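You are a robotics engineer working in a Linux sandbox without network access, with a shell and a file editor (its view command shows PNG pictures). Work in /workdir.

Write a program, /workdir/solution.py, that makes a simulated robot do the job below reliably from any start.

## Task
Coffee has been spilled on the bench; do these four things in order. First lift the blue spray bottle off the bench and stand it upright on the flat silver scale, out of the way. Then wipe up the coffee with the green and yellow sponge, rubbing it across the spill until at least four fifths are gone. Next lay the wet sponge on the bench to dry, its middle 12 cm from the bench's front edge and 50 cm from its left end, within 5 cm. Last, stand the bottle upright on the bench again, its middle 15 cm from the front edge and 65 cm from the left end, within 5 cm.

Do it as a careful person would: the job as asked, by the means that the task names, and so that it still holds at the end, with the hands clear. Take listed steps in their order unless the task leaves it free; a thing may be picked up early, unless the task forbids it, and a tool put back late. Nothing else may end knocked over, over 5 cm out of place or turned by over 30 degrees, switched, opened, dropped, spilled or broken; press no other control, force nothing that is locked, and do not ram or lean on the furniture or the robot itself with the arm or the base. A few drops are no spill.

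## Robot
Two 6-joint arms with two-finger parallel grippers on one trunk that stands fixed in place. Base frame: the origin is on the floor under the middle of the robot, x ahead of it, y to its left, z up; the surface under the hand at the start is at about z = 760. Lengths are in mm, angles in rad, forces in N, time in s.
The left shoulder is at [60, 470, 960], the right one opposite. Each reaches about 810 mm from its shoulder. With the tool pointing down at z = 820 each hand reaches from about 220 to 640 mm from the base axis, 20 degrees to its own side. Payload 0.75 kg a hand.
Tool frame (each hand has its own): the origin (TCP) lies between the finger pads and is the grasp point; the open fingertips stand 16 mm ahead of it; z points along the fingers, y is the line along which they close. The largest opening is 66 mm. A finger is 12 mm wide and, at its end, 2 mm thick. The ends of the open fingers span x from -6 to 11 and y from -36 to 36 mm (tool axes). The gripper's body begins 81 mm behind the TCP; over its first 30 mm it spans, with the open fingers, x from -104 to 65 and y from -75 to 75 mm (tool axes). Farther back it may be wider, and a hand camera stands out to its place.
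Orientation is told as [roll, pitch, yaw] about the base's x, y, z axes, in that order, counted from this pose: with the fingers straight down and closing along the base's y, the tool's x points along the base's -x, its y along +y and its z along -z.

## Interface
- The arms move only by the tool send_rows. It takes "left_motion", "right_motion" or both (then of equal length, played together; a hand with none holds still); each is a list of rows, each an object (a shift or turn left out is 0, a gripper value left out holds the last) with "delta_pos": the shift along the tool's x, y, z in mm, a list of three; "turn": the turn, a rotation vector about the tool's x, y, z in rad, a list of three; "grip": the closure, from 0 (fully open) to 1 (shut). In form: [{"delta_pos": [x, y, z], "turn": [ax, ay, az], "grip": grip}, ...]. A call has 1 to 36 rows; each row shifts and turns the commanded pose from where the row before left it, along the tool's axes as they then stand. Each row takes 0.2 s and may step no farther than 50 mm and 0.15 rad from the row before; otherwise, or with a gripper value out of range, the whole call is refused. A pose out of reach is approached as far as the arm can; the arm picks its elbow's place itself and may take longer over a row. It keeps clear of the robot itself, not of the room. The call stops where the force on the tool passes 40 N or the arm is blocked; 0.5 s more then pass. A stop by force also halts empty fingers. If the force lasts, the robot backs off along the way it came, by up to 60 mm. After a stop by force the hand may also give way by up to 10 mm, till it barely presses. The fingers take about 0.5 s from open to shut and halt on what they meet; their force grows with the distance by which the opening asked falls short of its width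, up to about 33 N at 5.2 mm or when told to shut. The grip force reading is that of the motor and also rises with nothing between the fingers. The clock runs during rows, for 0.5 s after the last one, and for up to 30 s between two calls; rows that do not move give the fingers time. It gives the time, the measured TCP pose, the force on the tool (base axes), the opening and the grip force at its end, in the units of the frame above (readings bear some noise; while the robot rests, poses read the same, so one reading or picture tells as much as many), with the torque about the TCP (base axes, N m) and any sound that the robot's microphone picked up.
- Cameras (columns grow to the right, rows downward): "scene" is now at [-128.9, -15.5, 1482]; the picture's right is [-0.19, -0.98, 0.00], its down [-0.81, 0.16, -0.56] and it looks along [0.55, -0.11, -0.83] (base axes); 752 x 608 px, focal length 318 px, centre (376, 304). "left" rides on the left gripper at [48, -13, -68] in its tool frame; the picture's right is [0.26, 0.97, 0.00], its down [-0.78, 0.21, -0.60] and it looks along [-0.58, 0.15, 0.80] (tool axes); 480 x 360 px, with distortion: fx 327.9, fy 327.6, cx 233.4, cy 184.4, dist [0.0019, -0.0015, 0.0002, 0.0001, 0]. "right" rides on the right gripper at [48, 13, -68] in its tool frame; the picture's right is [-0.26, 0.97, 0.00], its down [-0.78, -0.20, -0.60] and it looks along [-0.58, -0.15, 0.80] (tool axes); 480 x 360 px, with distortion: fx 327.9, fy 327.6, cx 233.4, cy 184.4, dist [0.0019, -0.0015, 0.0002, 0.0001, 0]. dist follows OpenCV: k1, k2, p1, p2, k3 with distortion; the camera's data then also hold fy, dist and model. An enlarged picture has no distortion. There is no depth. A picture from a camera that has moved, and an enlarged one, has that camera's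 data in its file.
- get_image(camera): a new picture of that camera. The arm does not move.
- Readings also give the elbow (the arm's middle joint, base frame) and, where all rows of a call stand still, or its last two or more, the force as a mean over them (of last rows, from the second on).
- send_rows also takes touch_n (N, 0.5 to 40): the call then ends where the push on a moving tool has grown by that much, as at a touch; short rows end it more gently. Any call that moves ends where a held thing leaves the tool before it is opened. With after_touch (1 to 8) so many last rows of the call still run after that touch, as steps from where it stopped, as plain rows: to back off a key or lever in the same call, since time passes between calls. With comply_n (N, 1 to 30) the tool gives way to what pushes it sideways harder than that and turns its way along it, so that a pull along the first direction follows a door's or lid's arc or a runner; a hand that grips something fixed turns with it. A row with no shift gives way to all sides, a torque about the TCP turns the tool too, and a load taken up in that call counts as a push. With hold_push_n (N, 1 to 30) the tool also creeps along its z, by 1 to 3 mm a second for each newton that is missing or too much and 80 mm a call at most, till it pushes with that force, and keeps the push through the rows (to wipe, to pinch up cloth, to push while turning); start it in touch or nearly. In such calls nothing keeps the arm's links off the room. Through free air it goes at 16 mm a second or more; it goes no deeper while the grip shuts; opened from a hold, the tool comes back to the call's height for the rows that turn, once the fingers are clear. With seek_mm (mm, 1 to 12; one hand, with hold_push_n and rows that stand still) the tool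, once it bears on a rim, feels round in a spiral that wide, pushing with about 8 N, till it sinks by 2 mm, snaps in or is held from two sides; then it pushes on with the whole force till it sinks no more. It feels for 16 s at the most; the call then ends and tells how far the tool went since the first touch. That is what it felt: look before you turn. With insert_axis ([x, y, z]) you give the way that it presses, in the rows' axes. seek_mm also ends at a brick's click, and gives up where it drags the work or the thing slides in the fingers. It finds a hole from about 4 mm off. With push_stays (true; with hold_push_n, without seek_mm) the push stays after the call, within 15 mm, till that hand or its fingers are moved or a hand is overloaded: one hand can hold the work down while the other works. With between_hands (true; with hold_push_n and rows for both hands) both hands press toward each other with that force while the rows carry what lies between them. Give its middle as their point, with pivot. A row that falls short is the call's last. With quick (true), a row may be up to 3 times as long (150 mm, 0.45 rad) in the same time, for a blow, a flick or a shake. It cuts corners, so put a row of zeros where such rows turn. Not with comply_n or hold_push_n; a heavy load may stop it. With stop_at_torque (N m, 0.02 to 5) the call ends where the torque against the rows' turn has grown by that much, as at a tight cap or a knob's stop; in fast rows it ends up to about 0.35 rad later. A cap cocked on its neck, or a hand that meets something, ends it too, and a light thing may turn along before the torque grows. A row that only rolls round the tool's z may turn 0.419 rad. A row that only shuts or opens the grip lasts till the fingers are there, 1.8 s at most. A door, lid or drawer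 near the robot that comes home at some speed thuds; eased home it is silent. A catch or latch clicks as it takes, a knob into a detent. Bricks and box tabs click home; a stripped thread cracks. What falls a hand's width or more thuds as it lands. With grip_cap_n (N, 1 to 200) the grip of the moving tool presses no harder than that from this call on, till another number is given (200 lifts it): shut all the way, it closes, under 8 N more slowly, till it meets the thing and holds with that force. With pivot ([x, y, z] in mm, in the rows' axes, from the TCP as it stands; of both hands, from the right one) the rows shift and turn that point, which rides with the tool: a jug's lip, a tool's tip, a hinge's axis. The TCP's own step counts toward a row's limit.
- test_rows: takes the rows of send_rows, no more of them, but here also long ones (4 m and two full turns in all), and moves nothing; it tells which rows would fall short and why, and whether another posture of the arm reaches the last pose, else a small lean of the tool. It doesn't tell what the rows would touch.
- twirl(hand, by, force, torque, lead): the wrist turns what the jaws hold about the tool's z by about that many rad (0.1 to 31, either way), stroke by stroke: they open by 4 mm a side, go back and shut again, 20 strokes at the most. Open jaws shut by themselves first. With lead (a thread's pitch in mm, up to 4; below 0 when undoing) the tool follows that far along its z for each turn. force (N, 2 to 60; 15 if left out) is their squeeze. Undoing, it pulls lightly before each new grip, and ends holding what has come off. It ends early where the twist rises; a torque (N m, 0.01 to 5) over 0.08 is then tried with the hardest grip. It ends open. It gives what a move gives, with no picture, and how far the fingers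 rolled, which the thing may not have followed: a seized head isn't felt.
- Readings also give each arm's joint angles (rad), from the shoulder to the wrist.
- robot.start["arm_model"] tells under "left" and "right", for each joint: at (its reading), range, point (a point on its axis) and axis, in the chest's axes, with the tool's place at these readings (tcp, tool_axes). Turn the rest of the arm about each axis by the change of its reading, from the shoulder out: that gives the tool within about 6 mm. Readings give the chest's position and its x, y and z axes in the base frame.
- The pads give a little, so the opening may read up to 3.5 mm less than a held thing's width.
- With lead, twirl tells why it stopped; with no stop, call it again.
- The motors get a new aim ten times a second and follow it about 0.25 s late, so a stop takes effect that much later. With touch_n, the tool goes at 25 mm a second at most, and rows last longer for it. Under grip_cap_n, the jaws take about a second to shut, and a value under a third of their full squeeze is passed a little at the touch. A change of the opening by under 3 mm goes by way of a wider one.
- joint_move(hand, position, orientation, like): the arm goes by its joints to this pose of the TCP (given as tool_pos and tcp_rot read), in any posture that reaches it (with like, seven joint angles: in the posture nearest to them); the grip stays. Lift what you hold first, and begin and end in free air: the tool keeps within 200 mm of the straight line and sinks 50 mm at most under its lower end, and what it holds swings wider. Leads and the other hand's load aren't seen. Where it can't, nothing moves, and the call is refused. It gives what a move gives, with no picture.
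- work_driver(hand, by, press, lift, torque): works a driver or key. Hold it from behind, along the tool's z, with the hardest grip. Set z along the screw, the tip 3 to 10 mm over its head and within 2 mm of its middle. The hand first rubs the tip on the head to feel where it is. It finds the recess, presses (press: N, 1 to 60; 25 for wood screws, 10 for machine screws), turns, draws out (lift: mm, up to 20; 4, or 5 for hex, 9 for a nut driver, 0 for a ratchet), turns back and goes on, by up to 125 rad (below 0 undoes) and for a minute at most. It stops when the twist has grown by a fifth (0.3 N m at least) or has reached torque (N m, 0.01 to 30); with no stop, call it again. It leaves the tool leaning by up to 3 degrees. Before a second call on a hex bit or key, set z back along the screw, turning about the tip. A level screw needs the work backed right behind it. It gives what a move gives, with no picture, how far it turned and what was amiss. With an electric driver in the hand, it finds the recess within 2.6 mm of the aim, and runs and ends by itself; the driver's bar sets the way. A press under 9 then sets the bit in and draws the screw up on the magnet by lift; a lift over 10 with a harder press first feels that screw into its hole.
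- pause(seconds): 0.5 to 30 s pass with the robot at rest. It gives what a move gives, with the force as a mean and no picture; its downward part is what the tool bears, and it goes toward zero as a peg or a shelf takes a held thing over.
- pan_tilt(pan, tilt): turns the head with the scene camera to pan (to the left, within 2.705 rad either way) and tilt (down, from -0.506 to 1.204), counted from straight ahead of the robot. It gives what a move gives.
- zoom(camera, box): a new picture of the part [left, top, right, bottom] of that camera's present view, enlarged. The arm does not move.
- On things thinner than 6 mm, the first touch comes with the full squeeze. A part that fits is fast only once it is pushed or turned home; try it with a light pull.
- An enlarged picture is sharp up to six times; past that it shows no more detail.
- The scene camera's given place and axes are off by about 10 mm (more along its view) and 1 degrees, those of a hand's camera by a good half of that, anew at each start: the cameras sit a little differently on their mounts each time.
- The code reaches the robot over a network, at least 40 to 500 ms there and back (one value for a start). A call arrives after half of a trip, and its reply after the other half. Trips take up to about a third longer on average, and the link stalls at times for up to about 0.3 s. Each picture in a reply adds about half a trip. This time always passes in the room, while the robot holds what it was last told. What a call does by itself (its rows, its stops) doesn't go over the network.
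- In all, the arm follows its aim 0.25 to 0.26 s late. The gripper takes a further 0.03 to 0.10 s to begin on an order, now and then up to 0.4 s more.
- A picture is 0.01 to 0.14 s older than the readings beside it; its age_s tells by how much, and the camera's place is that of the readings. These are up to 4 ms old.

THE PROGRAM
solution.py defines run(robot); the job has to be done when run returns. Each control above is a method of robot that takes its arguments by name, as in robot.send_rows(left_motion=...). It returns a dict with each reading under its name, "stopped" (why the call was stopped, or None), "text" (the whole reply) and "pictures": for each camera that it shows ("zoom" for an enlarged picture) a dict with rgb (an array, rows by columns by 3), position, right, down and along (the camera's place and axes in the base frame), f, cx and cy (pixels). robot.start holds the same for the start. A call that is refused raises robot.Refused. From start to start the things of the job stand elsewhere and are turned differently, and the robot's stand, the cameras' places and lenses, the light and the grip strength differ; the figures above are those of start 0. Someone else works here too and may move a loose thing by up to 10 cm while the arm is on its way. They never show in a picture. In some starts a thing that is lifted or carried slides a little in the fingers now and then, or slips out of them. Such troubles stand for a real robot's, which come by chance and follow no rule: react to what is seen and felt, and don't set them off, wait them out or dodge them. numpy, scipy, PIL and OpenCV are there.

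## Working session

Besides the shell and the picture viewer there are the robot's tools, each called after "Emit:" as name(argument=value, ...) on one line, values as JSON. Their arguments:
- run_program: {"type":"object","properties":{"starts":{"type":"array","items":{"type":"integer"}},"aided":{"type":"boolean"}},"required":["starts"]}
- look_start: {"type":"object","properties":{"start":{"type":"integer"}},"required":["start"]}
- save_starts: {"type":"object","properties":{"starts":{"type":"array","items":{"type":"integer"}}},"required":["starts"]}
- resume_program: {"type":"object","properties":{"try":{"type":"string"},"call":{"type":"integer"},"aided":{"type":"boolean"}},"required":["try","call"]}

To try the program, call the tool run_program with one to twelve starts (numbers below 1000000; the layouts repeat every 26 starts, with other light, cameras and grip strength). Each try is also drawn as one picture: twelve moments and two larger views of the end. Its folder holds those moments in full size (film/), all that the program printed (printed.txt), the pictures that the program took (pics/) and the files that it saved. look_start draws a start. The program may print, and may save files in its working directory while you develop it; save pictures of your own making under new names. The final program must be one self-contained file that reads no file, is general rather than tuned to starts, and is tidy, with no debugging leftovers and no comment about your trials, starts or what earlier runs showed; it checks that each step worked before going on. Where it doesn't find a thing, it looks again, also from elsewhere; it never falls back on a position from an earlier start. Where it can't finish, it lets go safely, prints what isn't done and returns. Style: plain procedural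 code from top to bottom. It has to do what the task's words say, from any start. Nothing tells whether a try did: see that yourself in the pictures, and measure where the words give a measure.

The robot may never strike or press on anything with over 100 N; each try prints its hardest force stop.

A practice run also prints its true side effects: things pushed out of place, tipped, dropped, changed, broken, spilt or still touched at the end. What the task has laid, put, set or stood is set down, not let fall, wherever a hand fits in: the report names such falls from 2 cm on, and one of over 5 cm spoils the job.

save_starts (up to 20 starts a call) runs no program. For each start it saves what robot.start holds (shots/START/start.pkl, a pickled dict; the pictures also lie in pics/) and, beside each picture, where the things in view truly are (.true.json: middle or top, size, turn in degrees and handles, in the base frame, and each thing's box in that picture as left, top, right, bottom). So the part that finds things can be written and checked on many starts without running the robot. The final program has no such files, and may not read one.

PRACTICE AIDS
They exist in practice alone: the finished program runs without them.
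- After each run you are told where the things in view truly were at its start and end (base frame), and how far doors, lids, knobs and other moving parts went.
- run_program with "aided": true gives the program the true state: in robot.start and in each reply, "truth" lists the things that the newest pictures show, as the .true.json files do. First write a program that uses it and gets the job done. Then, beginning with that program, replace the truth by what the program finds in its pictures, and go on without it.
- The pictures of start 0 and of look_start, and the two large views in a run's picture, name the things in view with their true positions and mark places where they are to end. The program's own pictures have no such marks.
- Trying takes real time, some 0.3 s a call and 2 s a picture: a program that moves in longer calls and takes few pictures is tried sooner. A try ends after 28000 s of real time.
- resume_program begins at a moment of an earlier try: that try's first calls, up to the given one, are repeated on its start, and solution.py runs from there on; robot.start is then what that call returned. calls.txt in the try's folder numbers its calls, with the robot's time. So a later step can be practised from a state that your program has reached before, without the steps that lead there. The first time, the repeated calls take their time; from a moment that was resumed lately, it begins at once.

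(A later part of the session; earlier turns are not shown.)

Emit:
run_program(starts=[88,89,90,91,92,93,94,95,96,97,98,99])

```text
start 88: the program ran to its end; ended at 260 s after 144 calls; force stops 0; side effects: none; picture: runs/064_start88/film.png
truly, at the start (base frame, mm): glass cleaner bottle middle [479.0, 15.0, 872.0], turned -6.0 degrees; flat digital scale pan top [428.0, -150.0, 778.0], turned -90.0 degrees; bench sponge middle [493.0, 204.0, 776.0]; bench front top [460.0, -300.0, 760.0], turned -90.0 degrees; glass cleaner bottle trigger middle [448.0, 18.0, 940.0], turned to -0.0 degrees (shut 0.0, open 20.0); flat digital scale middle [410.0, -150.0, 769.0], turned -90.0 degrees; flat digital scale tare button middle [324.0, -205.0, 779.0], slid to -0.0 (shut 0.0, open 2.0); undersize washer middle [569.0, -72.0, 765.0], turned -90.0 degrees; black hex nut middle [570.0, -33.0, 767.0], turned -70.0 degrees; thin hex bolt middle [566.0, 8.0, 768.0], turned -12.0 degrees; blue goods tray middle [590.0, -30.0, 771.0], turned -90.0 degrees; large washer middle [610.0, -70.0, 765.0], turned -90.0 degrees; long hex bolt middle [610.0, 10.0, 769.0], turned 10.0 degrees; grey console cable middle [685.0, -84.0, 765.0]; green pass tray middle [644.0, -285.0, 774.0], turned -90.0 degrees; pen middle [575.0, 150.0, 765.0], turned -94.0 degrees
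truly, at the end (base frame, mm): glass cleaner bottle middle [419.0, 48.0, 872.0], turned 50.0 degrees; flat digital scale pan top [428.0, -150.0, 778.0], turned -90.0 degrees; bench sponge middle [387.0, 197.0, 776.0]; bench front top [460.0, -300.0, 760.0], turned -90.0 degrees; blue dust cloth middle [400.0, 539.0, 764.0], its own corners [[284.0, 643.0, 764.0], [295.0, 426.0, 763.0], [513.0, 437.0, 767.0], [503.0, 652.0, 765.0]], 100% lying open; flat digital scale tare button middle [324.0, -205.0, 779.0], slid to -0.0 (shut 0.0, open 2.0); ink pad middle [578.0, 360.0, 767.0], turned -90.0 degrees; old yellow lot card middle [578.0, 570.0, 760.0], its own corners [[543.0, 635.0, 760.0], [537.0, 509.0, 760.0], [613.0, 505.0, 760.0], [619.0, 631.0, 760.0]], 100% lying open
truly, parts that move: glass cleaner bottle trigger turns from 0 (shut) to 20 (open) degrees: -0 at the start, -0 to -0 on the way, -0 at the end; flat digital scale tare button slides from 0 (shut) to 2 (open) mm: -0 at the start, -0 to -0 on the way, -0 at the end; clear lot key slides from 0 (shut) to 4 (open) mm: -0 at the start, -0 to -0 on the way, -0 at the end; add to lot key slides from 0 (shut) to 4 (open) mm: -0 at the start, -0 to -0 on the way, -0 at the end; measure key slides from 0 (shut) to 4 (open) mm: -0 at the start, -0 to -0 on the way, -0 at the end; field knob turns from -35 (shut) to 35 (open) degrees: -35 at the start, -35 to -35 on the way, -35 at the end; count key slides from 0 (shut) to 4 (open) mm: -0 at the start, -0 to -0 on the way, -0 at the end; back light switch turns from -22 (shut) to 22 (open) degrees: 22 at the start, 22 to 22 on the way, 22 at the end
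All four steps are done.

start 89: the program ran to its end; ended at 220 s after 119 calls; force stops 0; side effects: none; picture: runs/064_start89/film.png
truly, at the start (base frame, mm): glass cleaner bottle middle [425.0, -11.0, 872.0], turned -72.0 degrees; flat digital scale pan top [378.0, -200.0, 778.0], turned -90.0 degrees; bench sponge middle [410.0, 218.0, 776.0]; bench front top [410.0, -350.0, 760.0], turned -90.0 degrees; glass cleaner bottle trigger middle [416.0, 18.0, 940.0], turned to -0.0 degrees (shut 0.0, open 20.0); flat digital scale middle [360.0, -200.0, 769.0], turned -90.0 degrees; flat digital scale tare button middle [274.0, -255.0, 779.0], slid to -0.0 (shut 0.0, open 2.0); undersize washer middle [519.0, -122.0, 765.0], turned -90.0 degrees; black hex nut middle [520.0, -83.0, 767.0], turned -70.0 degrees; thin hex bolt middle [516.0, -42.0, 768.0], turned -12.0 degrees; blue goods tray middle [540.0, -80.0, 771.0], turned -90.0 degrees; ink pad middle [528.0, 310.0, 767.0], turned -90.0 degrees; large washer middle [560.0, -120.0, 765.0], turned -90.0 degrees; long hex bolt middle [560.0, -40.0, 769.0], turned 10.0 degrees; pen middle [525.0, 100.0, 765.0], turned -94.0 degrees; count key middle [625.0, 181.0, 804.0], slid to -0.0 (shut 0.0, open 4.0)
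truly, at the end (base frame, mm): glass cleaner bottle middle [369.0, 5.0, 872.0], turned -119.0 degrees; flat digital scale pan top [378.0, -200.0, 778.0], turned -90.0 degrees; bench sponge middle [337.0, 147.0, 776.0]; bench front top [410.0, -350.0, 760.0], turned -90.0 degrees; blue dust cloth middle [350.0, 489.0, 764.0], its own corners [[234.0, 593.0, 764.0], [245.0, 376.0, 763.0], [463.0, 387.0, 767.0], [453.0, 602.0, 765.0]], 100% lying open; flat digital scale tare button middle [274.0, -255.0, 779.0], slid to -0.0 (shut 0.0, open 2.0); old yellow lot card middle [528.0, 520.0, 760.0], its own corners [[493.0, 585.0, 760.0], [487.0, 458.0, 760.0], [563.0, 454.0, 760.0], [569.0, 581.0, 760.0]], 100% lying open; ink pad middle [528.0, 310.0, 767.0], turned -90.0 degrees; red reject tray middle [594.0, -412.0, 774.0], turned -90.0 degrees; flat digital scale middle [360.0, -200.0, 769.0], turned -90.0 degrees; green pass tray middle [594.0, -335.0, 774.0], turned -90.0 degrees; white lot card middle [620.0, 480.0, 760.0], turned -86.0 degrees; glass cleaner bottle trigger middle [384.0, 31.0, 940.0], turned to -0.0 degrees (shut 0.0, open 20.0)
truly, parts that move: glass cleaner bottle trigger turns from 0 (shut) to 20 (open) degrees: -0 at the start, -0 to -0 on the way, -0 at the end; flat digital scale tare button slides from 0 (shut) to 2 (open) mm: -0 at the start, -0 to -0 on the way, -0 at the end; count key slides from 0 (shut) to 4 (open) mm: -0 at the start, -0 to -0 on the way, -0 at the end; ink pad lid turns from 0 (shut) to 182 (open) degrees: 182 at the start, 182 to 182 on the way, 182 at the end; clear lot key slides from 0 (shut) to 4 (open) mm: -0 at the start, -0 to -0 on the way, -0 at the end; add to lot key slides from 0 (shut) to 4 (open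) mm: -0 at the start, -0 to -0 on the way, -0 at the end; measure key slides from 0 (shut) to 4 (open) mm: -0 at the start, -0 to -0 on the way, -0 at the end; field knob turns from -35 (shut) to 35 (open) degrees: -35 at the start, -35 to -35 on the way, -35 at the end
All four steps are done.

start 90: the program ran to its end; ended at 201 s after 118 calls; force stops 0; side effects: none; picture: runs/064_start90/film.png
truly, at the start (base frame, mm): glass cleaner bottle middle [408.0, -126.0, 872.0], turned 93.0 degrees; flat digital scale pan top [378.0, -300.0, 778.0], turned -90.0 degrees; bench sponge middle [398.0, 77.0, 776.0]; bench front top [410.0, -450.0, 760.0], turned -90.0 degrees; glass cleaner bottle trigger middle [410.0, -156.0, 940.0], turned to -0.0 degrees (shut 0.0, open 20.0); flat digital scale middle [360.0, -300.0, 769.0], turned -90.0 degrees; undersize washer middle [519.0, -222.0, 765.0], turned -90.0 degrees; black hex nut middle [520.0, -183.0, 767.0], turned -70.0 degrees; blue goods tray middle [540.0, -180.0, 771.0], turned -90.0 degrees; large washer middle [560.0, -220.0, 765.0], turned -90.0 degrees; flat digital scale tare button middle [274.0, -355.0, 779.0], slid to -0.0 (shut 0.0, open 2.0); pen middle [525.0, 0.0, 765.0], turned -94.0 degrees; thin hex bolt middle [516.0, -142.0, 768.0], turned -12.0 degrees; ink pad middle [528.0, 210.0, 767.0], turned -90.0 degrees; grey console cable middle [635.0, -235.0, 765.0]; count key middle [625.0, 81.0, 804.0], slid to -0.0 (shut 0.0, open 4.0)
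truly, at the end (base frame, mm): glass cleaner bottle middle [372.0, -102.0, 872.0], turned 79.0 degrees; flat digital scale pan top [378.0, -300.0, 778.0], turned -90.0 degrees; bench sponge middle [332.0, 49.0, 776.0]; bench front top [410.0, -450.0, 760.0], turned -90.0 degrees; blue dust cloth middle [350.0, 389.0, 764.0], its own corners [[234.0, 493.0, 764.0], [245.0, 276.0, 763.0], [463.0, 287.0, 767.0], [453.0, 502.0, 765.0]], 100% lying open; flat digital scale tare button middle [274.0, -355.0, 779.0], slid to -0.0 (shut 0.0, open 2.0); flat digital scale middle [360.0, -300.0, 769.0], turned -90.0 degrees; old yellow lot card middle [528.0, 420.0, 760.0], its own corners [[493.0, 485.0, 760.0], [487.0, 358.0, 760.0], [563.0, 354.0, 760.0], [569.0, 481.0, 760.0]], 100% lying open; glass cleaner bottle trigger middle [367.0, -132.0, 940.0], turned to -0.0 degrees (shut 0.0, open 20.0); red reject tray middle [594.0, -512.0, 774.0], turned -90.0 degrees; green pass tray middle [594.0, -435.0, 774.0], turned -90.0 degrees; ink pad middle [528.0, 210.0, 767.0], turned -90.0 degrees; white lot card middle [620.0, 380.0, 760.0], turned -86.0 degrees
truly, parts that move: glass cleaner bottle trigger turns from 0 (shut) to 20 (open) degrees: -0 at the start, -0 to -0 on the way, -0 at the end; flat digital scale tare button slides from 0 (shut) to 2 (open) mm: -0 at the start, -0 to -0 on the way, -0 at the end; count key slides from 0 (shut) to 4 (open) mm: -0 at the start, -0 to -0 on the way, -0 at the end; clear lot key slides from 0 (shut) to 4 (open) mm: -0 at the start, -0 to -0 on the way, -0 at the end; add to lot key slides from 0 (shut) to 4 (open) mm: -0 at the start, -0 to -0 on the way, -0 at the end; measure key slides from 0 (shut) to 4 (open) mm: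 -0 at the start, -0 to -0 on the way, -0 at the end; field knob turns from -35 (shut) to 35 (open) degrees: -35 at the start, -35 to -35 on the way, -35 at the end; main switch turns from -22 (shut) to 22 (open) degrees: 22 at the start, 22 to 22 on the way, 22 at the end
All four steps are done.

start 91: the program ran to its end; ended at 232 s after 147 calls; force stops 0; side effects: none; picture: runs/064_start91/film.png
truly, at the start (base frame, mm): glass cleaner bottle middle [434.0, 36.0, 872.0], turned -68.0 degrees; flat digital scale pan top [378.0, -150.0, 778.0], turned -90.0 degrees; bench sponge middle [363.0, 206.0, 776.0]; bench front top [410.0, -300.0, 760.0], turned -90.0 degrees; glass cleaner bottle trigger middle [422.0, 64.0, 940.0], turned to -0.0 degrees (shut 0.0, open 20.0); flat digital scale middle [360.0, -150.0, 769.0], turned -90.0 degrees; flat digital scale tare button middle [274.0, -205.0, 779.0], slid to -0.0 (shut 0.0, open 2.0); undersize washer middle [519.0, -72.0, 765.0], turned -90.0 degrees; black hex nut middle [520.0, -33.0, 767.0], turned -70.0 degrees; thin hex bolt middle [516.0, 8.0, 768.0], turned -12.0 degrees; blue goods tray middle [540.0, -30.0, 771.0], turned -90.0 degrees; large washer middle [560.0, -70.0, 765.0], turned -90.0 degrees; long hex bolt middle [560.0, 10.0, 769.0], turned 10.0 degrees; pen middle [525.0, 150.0, 765.0], turned -94.0 degrees; ink pad middle [528.0, 360.0, 767.0], turned -90.0 degrees; count key middle [625.0, 231.0, 804.0], slid to -0.0 (shut 0.0, open 4.0)
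truly, at the end (base frame, mm): glass cleaner bottle middle [366.0, 54.0, 872.0], turned -119.0 degrees; flat digital scale pan top [378.0, -150.0, 778.0], turned -90.0 degrees; bench sponge middle [336.0, 200.0, 776.0]; bench front top [410.0, -300.0, 760.0], turned -90.0 degrees; blue dust cloth middle [350.0, 539.0, 764.0], its own corners [[234.0, 643.0, 764.0], [245.0, 426.0, 763.0], [463.0, 437.0, 767.0], [453.0, 652.0, 765.0]], 100% lying open; ink pad middle [528.0, 360.0, 767.0], turned -90.0 degrees; glass cleaner bottle trigger middle [380.0, 81.0, 940.0], turned to -0.0 degrees (shut 0.0, open 20.0); old yellow lot card middle [528.0, 570.0, 760.0], its own corners [[494.0, 635.0, 760.0], [487.0, 508.0, 760.0], [563.0, 504.0, 760.0], [569.0, 631.0, 760.0]], 100% lying open; flat digital scale tare button middle [274.0, -205.0, 779.0], slid to -0.0 (shut 0.0, open 2.0); red reject tray middle [594.0, -362.0, 774.0], turned -90.0 degrees; ink pad lid middle [602.0, 360.0, 765.0], turned to 182.0 degrees (shut 0.0, open 182.0)
truly, parts that move: glass cleaner bottle trigger turns from 0 (shut) to 20 (open) degrees: -0 at the start, -0 to -0 on the way, -0 at the end; flat digital scale tare button slides from 0 (shut) to 2 (open) mm: -0 at the start, -0 to -0 on the way, -0 at the end; count key slides from 0 (shut) to 4 (open) mm: -0 at the start, -0 to -0 on the way, -0 at the end; ink pad lid turns from 0 (shut) to 182 (open) degrees: 182 at the start, 182 to 182 on the way, 182 at the end; add to lot key slides from 0 (shut) to 4 (open) mm: -0 at the start, -0 to -0 on the way, -0 at the end; measure key slides from 0 (shut) to 4 (open) mm: -0 at the start, -0 to -0 on the way, -0 at the end; clear lot key slides from 0 (shut) to 4 (open) mm: -0 at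 the start, -0 to -0 on the way, -0 at the end; top lamp switch turns from -22 (shut) to 22 (open) degrees: 22 at the start, 22 to 22 on the way, 22 at the end
All four steps are done.

start 92: the program ran to its end; ended at 184 s after 114 calls; force stops 0; side effects: none; picture: runs/064_start92/film.png
truly, at the start (base frame, mm): glass cleaner bottle middle [412.0, -82.0, 872.0], turned -91.0 degrees; flat digital scale pan top [378.0, -250.0, 778.0], turned -90.0 degrees; bench sponge middle [353.0, 99.0, 776.0]; bench front top [410.0, -400.0, 760.0], turned -90.0 degrees; glass cleaner bottle trigger middle [413.0, -51.0, 940.0], turned to -0.0 degrees (shut 0.0, open 20.0); flat digital scale middle [360.0, -250.0, 769.0], turned -90.0 degrees; flat digital scale tare button middle [274.0, -305.0, 779.0], slid to -0.0 (shut 0.0, open 2.0); pen middle [525.0, 50.0, 765.0], turned -94.0 degrees; undersize washer middle [519.0, -172.0, 765.0], turned -90.0 degrees; black hex nut middle [520.0, -133.0, 767.0], turned -70.0 degrees; ink pad middle [528.0, 260.0, 767.0], turned -90.0 degrees; thin hex bolt middle [516.0, -92.0, 768.0], turned -12.0 degrees; blue goods tray middle [540.0, -130.0, 771.0], turned -90.0 degrees; count key middle [625.0, 131.0, 804.0], slid to -0.0 (shut 0.0, open 4.0); measure key middle [625.0, 77.0, 804.0], slid to -0.0 (shut 0.0, open 4.0); large washer middle [560.0, -170.0, 765.0], turned -90.0 degrees
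truly, at the end (base frame, mm): glass cleaner bottle middle [367.0, -48.0, 872.0], turned -119.0 degrees; flat digital scale pan top [378.0, -250.0, 778.0], turned -90.0 degrees; bench sponge middle [336.0, 98.0, 776.0]; bench front top [410.0, -400.0, 760.0], turned -90.0 degrees; blue dust cloth middle [350.0, 439.0, 764.0], its own corners [[234.0, 543.0, 764.0], [245.0, 326.0, 763.0], [463.0, 337.0, 767.0], [453.0, 552.0, 765.0]], 100% lying open; flat digital scale tare button middle [274.0, -305.0, 779.0], slid to -0.0 (shut 0.0, open 2.0); old yellow lot card middle [528.0, 470.0, 760.0], its own corners [[493.0, 535.0, 760.0], [487.0, 408.0, 760.0], [563.0, 404.0, 760.0], [569.0, 531.0, 760.0]], 100% lying open; flat digital scale middle [360.0, -250.0, 769.0], turned -90.0 degrees; red reject tray middle [594.0, -462.0, 774.0], turned -90.0 degrees; ink pad middle [528.0, 260.0, 767.0], turned -90.0 degrees; green pass tray middle [594.0, -385.0, 774.0], turned -90.0 degrees; white lot card middle [620.0, 430.0, 760.0], turned -86.0 degrees
truly, parts that move: glass cleaner bottle trigger turns from 0 (shut) to 20 (open) degrees: -0 at the start, -0 to -0 on the way, -0 at the end; flat digital scale tare button slides from 0 (shut) to 2 (open) mm: -0 at the start, -0 to -0 on the way, -0 at the end; count key slides from 0 (shut) to 4 (open) mm: -0 at the start, -0 to -0 on the way, -0 at the end; measure key slides from 0 (shut) to 4 (open) mm: -0 at the start, -0 to -0 on the way, -0 at the end; clear lot key slides from 0 (shut) to 4 (open) mm: -0 at the start, -0 to -0 on the way, -0 at the end; add to lot key slides from 0 (shut) to 4 (open) mm: -0 at the start, -0 to -0 on the way, -0 at the end; field knob turns from -35 (shut) to 35 (open) degrees: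 -35 at the start, -35 to -35 on the way, -35 at the end; ink pad lid turns from 0 (shut) to 182 (open) degrees: 182 at the start, 182 to 182 on the way, 182 at the end
All four steps are done.

start 93: the program ran to its end; ended at 244 s after 152 calls; force stops 0; side effects: none; picture: runs/064_start93/film.png
truly, at the start (base frame, mm): glass cleaner bottle middle [480.0, 25.0, 872.0], turned 80.0 degrees; flat digital scale pan top [428.0, -150.0, 778.0], turned -90.0 degrees; bench sponge middle [485.0, 213.0, 776.0]; bench front top [460.0, -300.0, 760.0], turned -90.0 degrees; glass cleaner bottle trigger middle [475.0, -6.0, 940.0], turned to -0.0 degrees (shut 0.0, open 20.0); flat digital scale middle [410.0, -150.0, 769.0], turned -90.0 degrees; flat digital scale tare button middle [324.0, -205.0, 779.0], slid to -0.0 (shut 0.0, open 2.0); undersize washer middle [569.0, -72.0, 765.0], turned -90.0 degrees; black hex nut middle [570.0, -33.0, 767.0], turned -70.0 degrees; thin hex bolt middle [566.0, 8.0, 768.0], turned -12.0 degrees; blue goods tray middle [590.0, -30.0, 771.0], turned -90.0 degrees; large washer middle [610.0, -70.0, 765.0], turned -90.0 degrees; long hex bolt middle [610.0, 10.0, 769.0], turned 10.0 degrees; pen middle [575.0, 150.0, 765.0], turned -94.0 degrees; clear lot key middle [675.0, 69.0, 804.0], slid to -0.0 (shut 0.0, open 4.0); grey console cable middle [685.0, -84.0, 765.0]
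truly, at the end (base frame, mm): glass cleaner bottle middle [420.0, 50.0, 872.0], turned 79.0 degrees; flat digital scale pan top [428.0, -150.0, 778.0], turned -90.0 degrees; bench sponge middle [386.0, 198.0, 776.0]; bench front top [460.0, -300.0, 760.0], turned -90.0 degrees; blue dust cloth middle [400.0, 539.0, 764.0], its own corners [[284.0, 643.0, 764.0], [295.0, 426.0, 763.0], [513.0, 437.0, 767.0], [503.0, 652.0, 765.0]], 100% lying open; flat digital scale tare button middle [324.0, -205.0, 779.0], slid to -0.0 (shut 0.0, open 2.0); ink pad middle [578.0, 360.0, 767.0], turned -90.0 degrees; old yellow lot card middle [578.0, 570.0, 760.0], its own corners [[543.0, 635.0, 760.0], [537.0, 509.0, 760.0], [613.0, 505.0, 760.0], [619.0, 631.0, 760.0]], 100% lying open
truly, parts that move: glass cleaner bottle trigger turns from 0 (shut) to 20 (open) degrees: -0 at the start, -0 to -0 on the way, -0 at the end; flat digital scale tare button slides from 0 (shut) to 2 (open) mm: -0 at the start, -0 to -0 on the way, -0 at the end; clear lot key slides from 0 (shut) to 4 (open) mm: -0 at the start, -0 to -0 on the way, -0 at the end; measure key slides from 0 (shut) to 4 (open) mm: -0 at the start, -0 to -0 on the way, -0 at the end; add to lot key slides from 0 (shut) to 4 (open) mm: -0 at the start, -0 to -0 on the way, -0 at the end; count key slides from 0 (shut) to 4 (open) mm: -0 at the start, -0 to -0 on the way, -0 at the end; back light switch turns from -22 (shut) to 22 (open) degrees: 22 at the start, 22 to 22 on the way, 22 at the end; top lamp switch turns from -22 (shut) to 22 (open) degrees: 22 at the start, 22 to 22 on the way, 22 at the end
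All four steps are done.

start 94: the program ran to its end; ended at 184 s after 116 calls; force stops 0; side effects: none; picture: runs/064_start94/film.png
truly, at the start (base frame, mm): glass cleaner bottle middle [434.0, -38.0, 872.0], turned -88.0 degrees; flat digital scale pan top [378.0, -200.0, 778.0], turned -90.0 degrees; bench sponge middle [337.0, 187.0, 776.0]; bench front top [410.0, -350.0, 760.0], turned -90.0 degrees; glass cleaner bottle trigger middle [433.0, -7.0, 940.0], turned to -0.0 degrees (shut 0.0, open 20.0); flat digital scale middle [360.0, -200.0, 769.0], turned -90.0 degrees; flat digital scale tare button middle [274.0, -255.0, 779.0], slid to -0.0 (shut 0.0, open 2.0); black hex nut middle [520.0, -83.0, 767.0], turned -70.0 degrees; undersize washer middle [519.0, -122.0, 765.0], turned -90.0 degrees; blue goods tray middle [540.0, -80.0, 771.0], turned -90.0 degrees; pen middle [525.0, 100.0, 765.0], turned -94.0 degrees; large washer middle [560.0, -120.0, 765.0], turned -90.0 degrees; ink pad middle [528.0, 310.0, 767.0], turned -90.0 degrees; count key middle [625.0, 181.0, 804.0], slid to -0.0 (shut 0.0, open 4.0); measure key middle [625.0, 127.0, 804.0], slid to -0.0 (shut 0.0, open 4.0); add to lot key middle [625.0, 73.0, 804.0], slid to -0.0 (shut 0.0, open 4.0)
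truly, at the end (base frame, mm): glass cleaner bottle middle [367.0, 8.0, 872.0], turned -118.0 degrees; flat digital scale pan top [378.0, -200.0, 778.0], turned -90.0 degrees; bench sponge middle [337.0, 150.0, 776.0]; bench front top [410.0, -350.0, 760.0], turned -90.0 degrees; blue dust cloth middle [350.0, 489.0, 764.0], its own corners [[234.0, 593.0, 764.0], [245.0, 376.0, 763.0], [463.0, 387.0, 767.0], [453.0, 602.0, 765.0]], 100% lying open; flat digital scale tare button middle [274.0, -255.0, 779.0], slid to -0.0 (shut 0.0, open 2.0); old yellow lot card middle [528.0, 520.0, 760.0], its own corners [[493.0, 585.0, 760.0], [487.0, 458.0, 760.0], [563.0, 454.0, 760.0], [569.0, 581.0, 760.0]], 100% lying open; ink pad middle [528.0, 310.0, 767.0], turned -90.0 degrees; red reject tray middle [594.0, -412.0, 774.0], turned -90.0 degrees; flat digital scale middle [360.0, -200.0, 769.0], turned -90.0 degrees; glass cleaner bottle trigger middle [382.0, 35.0, 940.0], turned to -0.0 degrees (shut 0.0, open 20.0); green pass tray middle [594.0, -335.0, 774.0], turned -90.0 degrees; white lot card middle [620.0, 480.0, 760.0], turned -86.0 degrees; ink pad lid middle [602.0, 310.0, 765.0], turned to 182.0 degrees (shut 0.0, open 182.0)
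truly, parts that move: glass cleaner bottle trigger turns from 0 (shut) to 20 (open) degrees: -0 at the start, -0 to -0 on the way, -0 at the end; flat digital scale tare button slides from 0 (shut) to 2 (open) mm: -0 at the start, -0 to -0 on the way, -0 at the end; count key slides from 0 (shut) to 4 (open) mm: -0 at the start, -0 to -0 on the way, -0 at the end; measure key slides from 0 (shut) to 4 (open) mm: -0 at the start, -0 to -0 on the way, -0 at the end; add to lot key slides from 0 (shut) to 4 (open) mm: -0 at the start, -0 to -0 on the way, -0 at the end; clear lot key slides from 0 (shut) to 4 (open) mm: -0 at the start, -0 to -0 on the way, -0 at the end; ink pad lid turns from 0 (shut) to 182 (open) degrees: 182 at the start, 182 to 182 on the way, 182 at the end; field knob turns from -35 (shut) to 35 (open) degrees: -35 at the start, -35 to -35 on the way, -35 at the end
All four steps are done.

start 95: the program ran to its end; ended at 218 s after 114 calls; force stops 0; side effects: none; picture: runs/064_start95/film.png
truly, at the start (base frame, mm): glass cleaner bottle middle [404.0, -118.0, 872.0], turned -82.0 degrees; flat digital scale pan top [378.0, -300.0, 778.0], turned -90.0 degrees; bench sponge middle [317.0, 144.0, 776.0]; bench front top [410.0, -450.0, 760.0], turned -90.0 degrees; glass cleaner bottle trigger middle [400.0, -87.0, 940.0], turned to -0.0 degrees (shut 0.0, open 20.0); pen middle [525.0, 0.0, 765.0], turned -94.0 degrees; ink pad middle [528.0, 210.0, 767.0], turned -90.0 degrees; count key middle [625.0, 81.0, 804.0], slid to -0.0 (shut 0.0, open 4.0); measure key middle [625.0, 27.0, 804.0], slid to -0.0 (shut 0.0, open 4.0); flat digital scale middle [360.0, -300.0, 769.0], turned -90.0 degrees; add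 to lot key middle [625.0, -27.0, 804.0], slid to -0.0 (shut 0.0, open 4.0); flat digital scale tare button middle [274.0, -355.0, 779.0], slid to -0.0 (shut 0.0, open 2.0); main switch middle [675.0, 84.0, 832.0], turned to 22.0 degrees (shut -22.0, open 22.0); back light switch middle [675.0, 38.0, 832.0], turned to 22.0 degrees (shut -22.0, open 22.0); ink pad lid middle [602.0, 210.0, 765.0], turned to 182.0 degrees (shut 0.0, open 182.0); clear lot key middle [625.0, -81.0, 804.0], slid to -0.0 (shut 0.0, open 4.0)
truly, at the end (base frame, mm): glass cleaner bottle middle [369.0, -98.0, 872.0], turned -107.0 degrees; flat digital scale pan top [378.0, -300.0, 778.0], turned -90.0 degrees; bench sponge middle [336.0, 53.0, 776.0]; bench front top [410.0, -450.0, 760.0], turned -90.0 degrees; blue dust cloth middle [350.0, 389.0, 764.0], its own corners [[234.0, 493.0, 764.0], [245.0, 276.0, 763.0], [463.0, 287.0, 767.0], [453.0, 502.0, 765.0]], 100% lying open; flat digital scale tare button middle [274.0, -355.0, 779.0], slid to -0.0 (shut 0.0, open 2.0); flat digital scale middle [360.0, -300.0, 769.0], turned -90.0 degrees; old yellow lot card middle [528.0, 420.0, 760.0], its own corners [[493.0, 485.0, 760.0], [487.0, 359.0, 760.0], [563.0, 355.0, 760.0], [569.0, 481.0, 760.0]], 100% lying open; red reject tray middle [594.0, -512.0, 774.0], turned -90.0 degrees; green pass tray middle [594.0, -435.0, 774.0], turned -90.0 degrees; white lot card middle [620.0, 380.0, 760.0], turned -86.0 degrees; ink pad middle [528.0, 210.0, 767.0], turned -90.0 degrees
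truly, parts that move: glass cleaner bottle trigger turns from 0 (shut) to 20 (open) degrees: -0 at the start, -0 to -0 on the way, -0 at the end; count key slides from 0 (shut) to 4 (open) mm: -0 at the start, -0 to -0 on the way, -0 at the end; measure key slides from 0 (shut) to 4 (open) mm: -0 at the start, -0 to -0 on the way, -0 at the end; add to lot key slides from 0 (shut) to 4 (open) mm: -0 at the start, -0 to -0 on the way, -0 at the end; flat digital scale tare button slides from 0 (shut) to 2 (open) mm: -0 at the start, -0 to -0 on the way, -0 at the end; main switch turns from -22 (shut) to 22 (open) degrees: 22 at the start, 22 to 22 on the way, 22 at the end; back light switch turns from -22 (shut) to 22 (open) degrees: 22 at the start, 22 to 22 on the way, 22 at the end; ink pad lid turns from 0 (shut) to 182 (open) degrees: 182 at the start, 182 to 182 on the way, 182 at the end
All four steps are done.

start 96: the program ran to its end; ended at 275 s after 170 calls; force stops 0; side effects: none; picture: runs/064_start96/film.png
truly, at the start (base frame, mm): glass cleaner bottle middle [494.0, 76.0, 872.0], turned -96.0 degrees; flat digital scale pan top [428.0, -150.0, 778.0], turned -90.0 degrees; bench sponge middle [505.0, 197.0, 776.0]; bench front top [460.0, -300.0, 760.0], turned -90.0 degrees; glass cleaner bottle trigger middle [497.0, 107.0, 940.0], turned to -0.0 degrees (shut 0.0, open 20.0); flat digital scale middle [410.0, -150.0, 769.0], turned -90.0 degrees; flat digital scale tare button middle [324.0, -205.0, 779.0], slid to -0.0 (shut 0.0, open 2.0); black hex nut middle [570.0, -33.0, 767.0], turned -70.0 degrees; undersize washer middle [569.0, -72.0, 765.0], turned -90.0 degrees; thin hex bolt middle [566.0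, 8.0, 768.0], turned -12.0 degrees; blue goods tray middle [590.0, -30.0, 771.0], turned -90.0 degrees; large washer middle [610.0, -70.0, 765.0], turned -90.0 degrees; long hex bolt middle [610.0, 10.0, 769.0], turned 10.0 degrees; pen middle [575.0, 150.0, 765.0], turned -94.0 degrees; clear lot key middle [675.0, 69.0, 804.0], slid to -0.0 (shut 0.0, open 4.0); grey console cable middle [685.0, -85.0, 765.0]
truly, at the end (base frame, mm): glass cleaner bottle middle [418.0, 56.0, 872.0], turned -104.0 degrees; flat digital scale pan top [428.0, -150.0, 778.0], turned -90.0 degrees; bench sponge middle [386.0, 199.0, 776.0]; bench front top [460.0, -300.0, 760.0], turned -90.0 degrees; blue dust cloth middle [400.0, 539.0, 764.0], its own corners [[284.0, 643.0, 764.0], [295.0, 426.0, 763.0], [513.0, 437.0, 767.0], [503.0, 652.0, 765.0]], 100% lying open; glass cleaner bottle trigger middle [425.0, 86.0, 940.0], turned to -0.0 degrees (shut 0.0, open 20.0); flat digital scale tare button middle [324.0, -205.0, 779.0], slid to -0.0 (shut 0.0, open 2.0); ink pad middle [578.0, 360.0, 767.0], turned -90.0 degrees; old yellow lot card middle [578.0, 570.0, 760.0], its own corners [[544.0, 635.0, 760.0], [537.0, 508.0, 760.0], [613.0, 504.0, 760.0], [619.0, 631.0, 760.0]], 100% lying open
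truly, parts that move: glass cleaner bottle trigger turns from 0 (shut) to 20 (open) degrees: -0 at the start, -0 to -0 on the way, -0 at the end; flat digital scale tare button slides from 0 (shut) to 2 (open) mm: -0 at the start, -0 to -0 on the way, -0 at the end; clear lot key slides from 0 (shut) to 4 (open) mm: -0 at the start, -0 to -0 on the way, -0 at the end; count key slides from 0 (shut) to 4 (open) mm: -0 at the start, -0 to -0 on the way, -0 at the end; measure key slides from 0 (shut) to 4 (open) mm: -0 at the start, -0 to -0 on the way, -0 at the end; add to lot key slides from 0 (shut) to 4 (open) mm: -0 at the start, -0 to -0 on the way, -0 at the end; main switch turns from -22 (shut) to 22 (open) degrees: 22 at the start, 22 to 22 on the way, 22 at the end; back light switch turns from -22 (shut) to 22 (open) degrees: 22 at the start, 22 to 22 on the way, 22 at the end
Starting afresh, as the bottle did not come up far enough
All four steps are done.

start 97: the program ran to its end; ended at 195 s after 116 calls; force stops 0; side effects: none; picture: runs/064_start97/film.png
truly, at the start (base frame, mm): glass cleaner bottle middle [477.0, 2.0, 872.0], turned 24.0 degrees; flat digital scale pan top [428.0, -150.0, 778.0], turned -90.0 degrees; bench sponge middle [378.0, 202.0, 776.0]; bench front top [460.0, -300.0, 760.0], turned -90.0 degrees; glass cleaner bottle trigger middle [449.0, -10.0, 940.0], turned to -0.0 degrees (shut 0.0, open 20.0); flat digital scale tare button middle [324.0, -205.0, 779.0], slid to -0.0 (shut 0.0, open 2.0); flat digital scale middle [410.0, -150.0, 769.0], turned -90.0 degrees; undersize washer middle [569.0, -72.0, 765.0], turned -90.0 degrees; black hex nut middle [570.0, -33.0, 767.0], turned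 -70.0 degrees; blue goods tray middle [590.0, -30.0, 771.0], turned -90.0 degrees; large washer middle [610.0, -70.0, 765.0], turned -90.0 degrees; pen middle [575.0, 150.0, 765.0], turned -94.0 degrees; long hex bolt middle [610.0, 10.0, 769.0], turned 10.0 degrees; ink pad middle [578.0, 360.0, 767.0], turned -90.0 degrees; count key middle [675.0, 231.0, 804.0], slid to -0.0 (shut 0.0, open 4.0); measure key middle [675.0, 177.0, 804.0], slid to -0.0 (shut 0.0, open 4.0)
truly, at the end (base frame, mm): glass cleaner bottle middle [424.0, 48.0, 872.0], turned 60.0 degrees; flat digital scale pan top [428.0, -150.0, 778.0], turned -90.0 degrees; bench sponge middle [384.0, 203.0, 776.0]; bench front top [460.0, -300.0, 760.0], turned -90.0 degrees; blue dust cloth middle [400.0, 539.0, 764.0], its own corners [[284.0, 643.0, 764.0], [295.0, 426.0, 763.0], [513.0, 437.0, 767.0], [503.0, 652.0, 765.0]], 100% lying open; flat digital scale tare button middle [324.0, -205.0, 779.0], slid to -0.0 (shut 0.0, open 2.0); ink pad middle [578.0, 360.0, 767.0], turned -90.0 degrees; old yellow lot card middle [578.0, 570.0, 760.0], its own corners [[544.0, 635.0, 760.0], [537.0, 508.0, 760.0], [613.0, 504.0, 760.0], [619.0, 631.0, 760.0]], 100% lying open
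truly, parts that move: glass cleaner bottle trigger turns from 0 (shut) to 20 (open) degrees: -0 at the start, -0 to -0 on the way, -0 at the end; flat digital scale tare button slides from 0 (shut) to 2 (open) mm: -0 at the start, -0 to -0 on the way, -0 at the end; count key slides from 0 (shut) to 4 (open) mm: -0 at the start, -0 to -0 on the way, -0 at the end; measure key slides from 0 (shut) to 4 (open) mm: -0 at the start, -0 to -0 on the way, -0 at the end; clear lot key slides from 0 (shut) to 4 (open) mm: -0 at the start, -0 to -0 on the way, -0 at the end; add to lot key slides from 0 (shut) to 4 (open) mm: -0 at the start, -0 to -0 on the way, -0 at the end; field knob turns from -35 (shut) to 35 (open) degrees: -35 at the start, -35 to -35 on the way, -35 at the end; top lamp switch turns from -22 (shut) to 22 (open) degrees: 22 at the start, 22 to 22 on the way, 22 at the end
All four steps are done.

start 98: the program ran to its end; ended at 209 s after 118 calls; force stops 0; side effects: none; picture: runs/064_start98/film.png
truly, at the start (base frame, mm): glass cleaner bottle middle [412.0, -25.0, 872.0], turned 83.0 degrees; flat digital scale pan top [378.0, -200.0, 778.0], turned -90.0 degrees; bench sponge middle [403.0, 132.0, 776.0]; bench front top [410.0, -350.0, 760.0], turned -90.0 degrees; glass cleaner bottle trigger middle [408.0, -56.0, 940.0], turned to -0.0 degrees (shut 0.0, open 20.0); flat digital scale middle [360.0, -200.0, 769.0], turned -90.0 degrees; flat digital scale tare button middle [274.0, -255.0, 779.0], slid to -0.0 (shut 0.0, open 2.0); black hex nut middle [520.0, -83.0, 767.0], turned -70.0 degrees; undersize washer middle [519.0, -122.0, 765.0], turned -90.0 degrees; thin hex bolt middle [516.0, -42.0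, 768.0], turned -12.0 degrees; blue goods tray middle [540.0, -80.0, 771.0], turned -90.0 degrees; large washer middle [560.0, -120.0, 765.0], turned -90.0 degrees; long hex bolt middle [560.0, -40.0, 769.0], turned 10.0 degrees; pen middle [525.0, 100.0, 765.0], turned -94.0 degrees; clear lot key middle [625.0, 19.0, 804.0], slid to -0.0 (shut 0.0, open 4.0); grey console cable middle [635.0, -134.0, 765.0]
truly, at the end (base frame, mm): glass cleaner bottle middle [365.0, -3.0, 872.0], turned 60.0 degrees; flat digital scale pan top [378.0, -200.0, 778.0], turned -90.0 degrees; bench sponge middle [337.0, 147.0, 776.0]; bench front top [410.0, -350.0, 760.0], turned -90.0 degrees; blue dust cloth middle [350.0, 489.0, 764.0], its own corners [[234.0, 593.0, 764.0], [245.0, 376.0, 763.0], [463.0, 387.0, 767.0], [453.0, 602.0, 765.0]], 100% lying open; flat digital scale tare button middle [274.0, -255.0, 779.0], slid to -0.0 (shut 0.0, open 2.0); old yellow lot card middle [528.0, 520.0, 760.0], its own corners [[493.0, 585.0, 760.0], [487.0, 459.0, 760.0], [563.0, 455.0, 760.0], [569.0, 581.0, 760.0]], 100% lying open; ink pad middle [528.0, 310.0, 767.0], turned -90.0 degrees; red reject tray middle [594.0, -412.0, 774.0], turned -90.0 degrees; flat digital scale middle [360.0, -200.0, 769.0], turned -90.0 degrees; white lot card middle [620.0, 480.0, 760.0], turned -86.0 degrees; green pass tray middle [594.0, -335.0, 774.0], turned -90.0 degrees; ink pad lid middle [602.0, 310.0, 765.0], turned to 182.0 degrees (shut 0.0, open 182.0)
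truly, parts that move: glass cleaner bottle trigger turns from 0 (shut) to 20 (open) degrees: -0 at the start, -0 to -0 on the way, -0 at the end; flat digital scale tare button slides from 0 (shut) to 2 (open) mm: -0 at the start, -0 to -0 on the way, -0 at the end; clear lot key slides from 0 (shut) to 4 (open) mm: -0 at the start, -0 to -0 on the way, -0 at the end; ink pad lid turns from 0 (shut) to 182 (open) degrees: 182 at the start, 182 to 182 on the way, 182 at the end; add to lot key slides from 0 (shut) to 4 (open) mm: -0 at the start, -0 to -0 on the way, -0 at the end; measure key slides from 0 (shut) to 4 (open) mm: -0 at the start, -0 to -0 on the way, -0 at the end; field knob turns from -35 (shut) to 35 (open) degrees: -35 at the start, -35 to -35 on the way, -35 at the end; count key slides from 0 (shut) to 4 (open) mm: -0 at the start, -0 to -0 on the way, -0 at the end
All four steps are done.

start 99: the program ran to its end; ended at 209 s after 117 calls; force stops 0; side effects: none; picture: runs/064_start99/film.png
truly, at the start (base frame, mm): glass cleaner bottle middle [410.0, 6.0, 872.0], turned 76.0 degrees; flat digital scale pan top [378.0, -200.0, 778.0], turned -90.0 degrees; bench sponge middle [403.0, 188.0, 776.0]; bench front top [410.0, -350.0, 760.0], turned -90.0 degrees; glass cleaner bottle trigger middle [402.0, -24.0, 940.0], turned to -0.0 degrees (shut 0.0, open 20.0); flat digital scale middle [360.0, -200.0, 769.0], turned -90.0 degrees; flat digital scale tare button middle [274.0, -255.0, 779.0], slid to -0.0 (shut 0.0, open 2.0); pen middle [525.0, 100.0, 765.0], turned -94.0 degrees; ink pad middle [528.0, 310.0, 767.0], turned -90.0 degrees; black hex nut middle [520.0, -83.0, 767.0], turned -70.0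 degrees; count key middle [625.0, 181.0, 804.0], slid to -0.0 (shut 0.0, open 4.0); undersize washer middle [519.0, -122.0, 765.0], turned -90.0 degrees; thin hex bolt middle [516.0, -42.0, 768.0], turned -12.0 degrees; measure key middle [625.0, 127.0, 804.0], slid to -0.0 (shut 0.0, open 4.0); blue goods tray middle [540.0, -80.0, 771.0], turned -90.0 degrees; add to lot key middle [625.0, 73.0, 804.0], slid to -0.0 (shut 0.0, open 4.0)
truly, at the end (base frame, mm): glass cleaner bottle middle [367.0, 1.0, 872.0], turned 60.0 degrees; flat digital scale pan top [378.0, -200.0, 778.0], turned -90.0 degrees; bench sponge middle [338.0, 150.0, 776.0]; bench front top [410.0, -350.0, 760.0], turned -90.0 degrees; blue dust cloth middle [350.0, 489.0, 764.0], its own corners [[234.0, 593.0, 764.0], [245.0, 376.0, 763.0], [463.0, 387.0, 767.0], [453.0, 602.0, 765.0]], 100% lying open; flat digital scale tare button middle [274.0, -255.0, 779.0], slid to -0.0 (shut 0.0, open 2.0); old yellow lot card middle [528.0, 520.0, 760.0], its own corners [[493.0, 585.0, 760.0], [487.0, 459.0, 760.0], [563.0, 455.0, 760.0], [569.0, 581.0, 760.0]], 100% lying open; ink pad middle [528.0, 310.0, 767.0], turned -90.0 degrees; red reject tray middle [594.0, -412.0, 774.0], turned -90.0 degrees; flat digital scale middle [360.0, -200.0, 769.0], turned -90.0 degrees; green pass tray middle [594.0, -335.0, 774.0], turned -90.0 degrees; white lot card middle [620.0, 480.0, 760.0], turned -86.0 degrees; ink pad lid middle [602.0, 310.0, 765.0], turned to 182.0 degrees (shut 0.0, open 182.0)
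truly, parts that move: glass cleaner bottle trigger turns from 0 (shut) to 20 (open) degrees: -0 at the start, -0 to -0 on the way, -0 at the end; flat digital scale tare button slides from 0 (shut) to 2 (open) mm: -0 at the start, -0 to -0 on the way, -0 at the end; count key slides from 0 (shut) to 4 (open) mm: -0 at the start, -0 to -0 on the way, -0 at the end; measure key slides from 0 (shut) to 4 (open) mm: -0 at the start, -0 to -0 on the way, -0 at the end; add to lot key slides from 0 (shut) to 4 (open) mm: -0 at the start, -0 to -0 on the way, -0 at the end; clear lot key slides from 0 (shut) to 4 (open) mm: -0 at the start, -0 to -0 on the way, -0 at the end; ink pad lid turns from 0 (shut) to 182 (open) degrees: 182 at the start, 182 to 182 on the way, 182 at the end; main switch turns from -22 (shut) to 22 (open) degrees: 22 at the start, 22 to 22 on the way, 22 at the end
All four steps are done.
```

```bash
cd /workdir && cat ends.py; python3 ends.py 064; ls runs/064_start96 runs/064_start96/film; cat runs/064_start96/printed.txt; sed -n 1,60p runs/064_start96/calls.txt | cut -c1-160
```

```text
import glob, cv2, numpy as np, sys
from t27 import load, project
DY = {0: (0, 0), 1: (0, 0), 6: (0, 0), 7: (0, 0), 8: (0, 0), 12: (0, 0), 17: (0, 0), 14: (0, 50), 22: (0, 50), 3: (0, 100), 4: (0, 100), 5: (0, 100), 9: (0, 100), 11: (0, 100), 16: (0, 100), 20: (0, 100), 21: (0, 100), 23: (0, 100), 24: (0, 100), 13: (0, 150), 25: (0, 150), 10: (50, 150), 15: (50, 150), 18: (50, 150), 19: (50, 150), 2: (0, 200)}
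tiles = []
for run in sorted(glob.glob('runs/' + sys.argv[1] + '_*')):
    n = int(run.split('start')[1]); sc = sorted(glob.glob(run + '/pics/*_scene.png')); pair = []
    for f in (sc[2], sc[-1]):
        p = load(f); c = project(p, np.r_[np.array([330, -70]) + DY[n % 26], 760]).astype(int)
        pair.append(cv2.resize(p['rgb'][c[1] - 60:c[1] + 35, c[0] - 85:c[0] + 75, ::-1], None, fx=1.65, fy=1.65, interpolation=cv2.INTER_CUBIC))
    t = np.clip(np.hstack(pair) * 1.4, 0, 255).astype(np.uint8); cv2.putText(t, str(n), (3, 15), 0, 0.55, (0, 255, 255), 2); tiles.append(t)
while len(tiles) % 3: tiles.append(0 * tiles[0])
cv2.imwrite('/tmp/e.png', np.vstack([np.hstack(tiles[i:i + 3]) for i in range(0, len(tiles), 3)]))
runs/064_start96:
calls.txt
film
film.png
pics
printed.txt
solution.py

runs/064_start96/film:
00_0s.png
01_17s.png
02_31s.png
03_52s.png
04_79s.png
05_100s.png
06_121s.png
07_149s.png
08_194s.png
09_231s.png
10_274s.png
11_275s.png
Starting afresh, as the bottle did not come up far enough
All four steps are done.
1 3.6 s send_rows
2 5.8 s send_rows
3 13.6 s send_rows
4 14.5 s send_rows
5 15.6 s pan_tilt
6 15.7 s get_image
7 17.1 s pan_tilt
8 17.1 s get_image
9 18.8 s pan_tilt
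10 18.8 s get_image
11 20.2 s pan_tilt
12 20.3 s get_image
13 22.1 s pan_tilt
14 22.1 s get_image
15 23.3 s get_image
16 25.5 s get_image
17 25.6 s zoom
18 31.5 s send_rows
19 31.5 s get_image
20 36.6 s send_rows
21 38.7 s send_rows
22 38.8 s get_image
23 41.6 s send_rows
24 44.4 s send_rows
25 45.7 s send_rows
26 45.8 s zoom
27 46.9 s send_rows
28 48.9 s send_rows
29 50.0 s send_rows
30 50.0 s zoom
31 52.3 s send_rows
32 52.3 s zoom
33 54.6 s send_rows
34 55.5 s send_rows
35 56.5 s send_rows
36 57.5 s send_rows
37 58.4 s send_rows
38 59.4 s send_rows
39 60.3 s send_rows
40 61.3 s send_rows
41 63.3 s send_rows
42 65.1 s send_rows
43 66.2 s send_rows
44 72.6 s send_rows
45 72.7 s get_image
46 73.2 s get_image
47 73.4 s zoom
48 79.1 s send_rows
49 79.1 s get_image
50 83.7 s send_rows
51 85.7 s send_rows
52 85.8 s get_image
53 88.7 s send_rows
54 91.5 s send_rows
55 92.8 s send_rows
56 92.9 s zoom
57 94.1 s send_rows
58 96.0 s send_rows
59 97.0 s send_rows
60 97.0 s zoom
```

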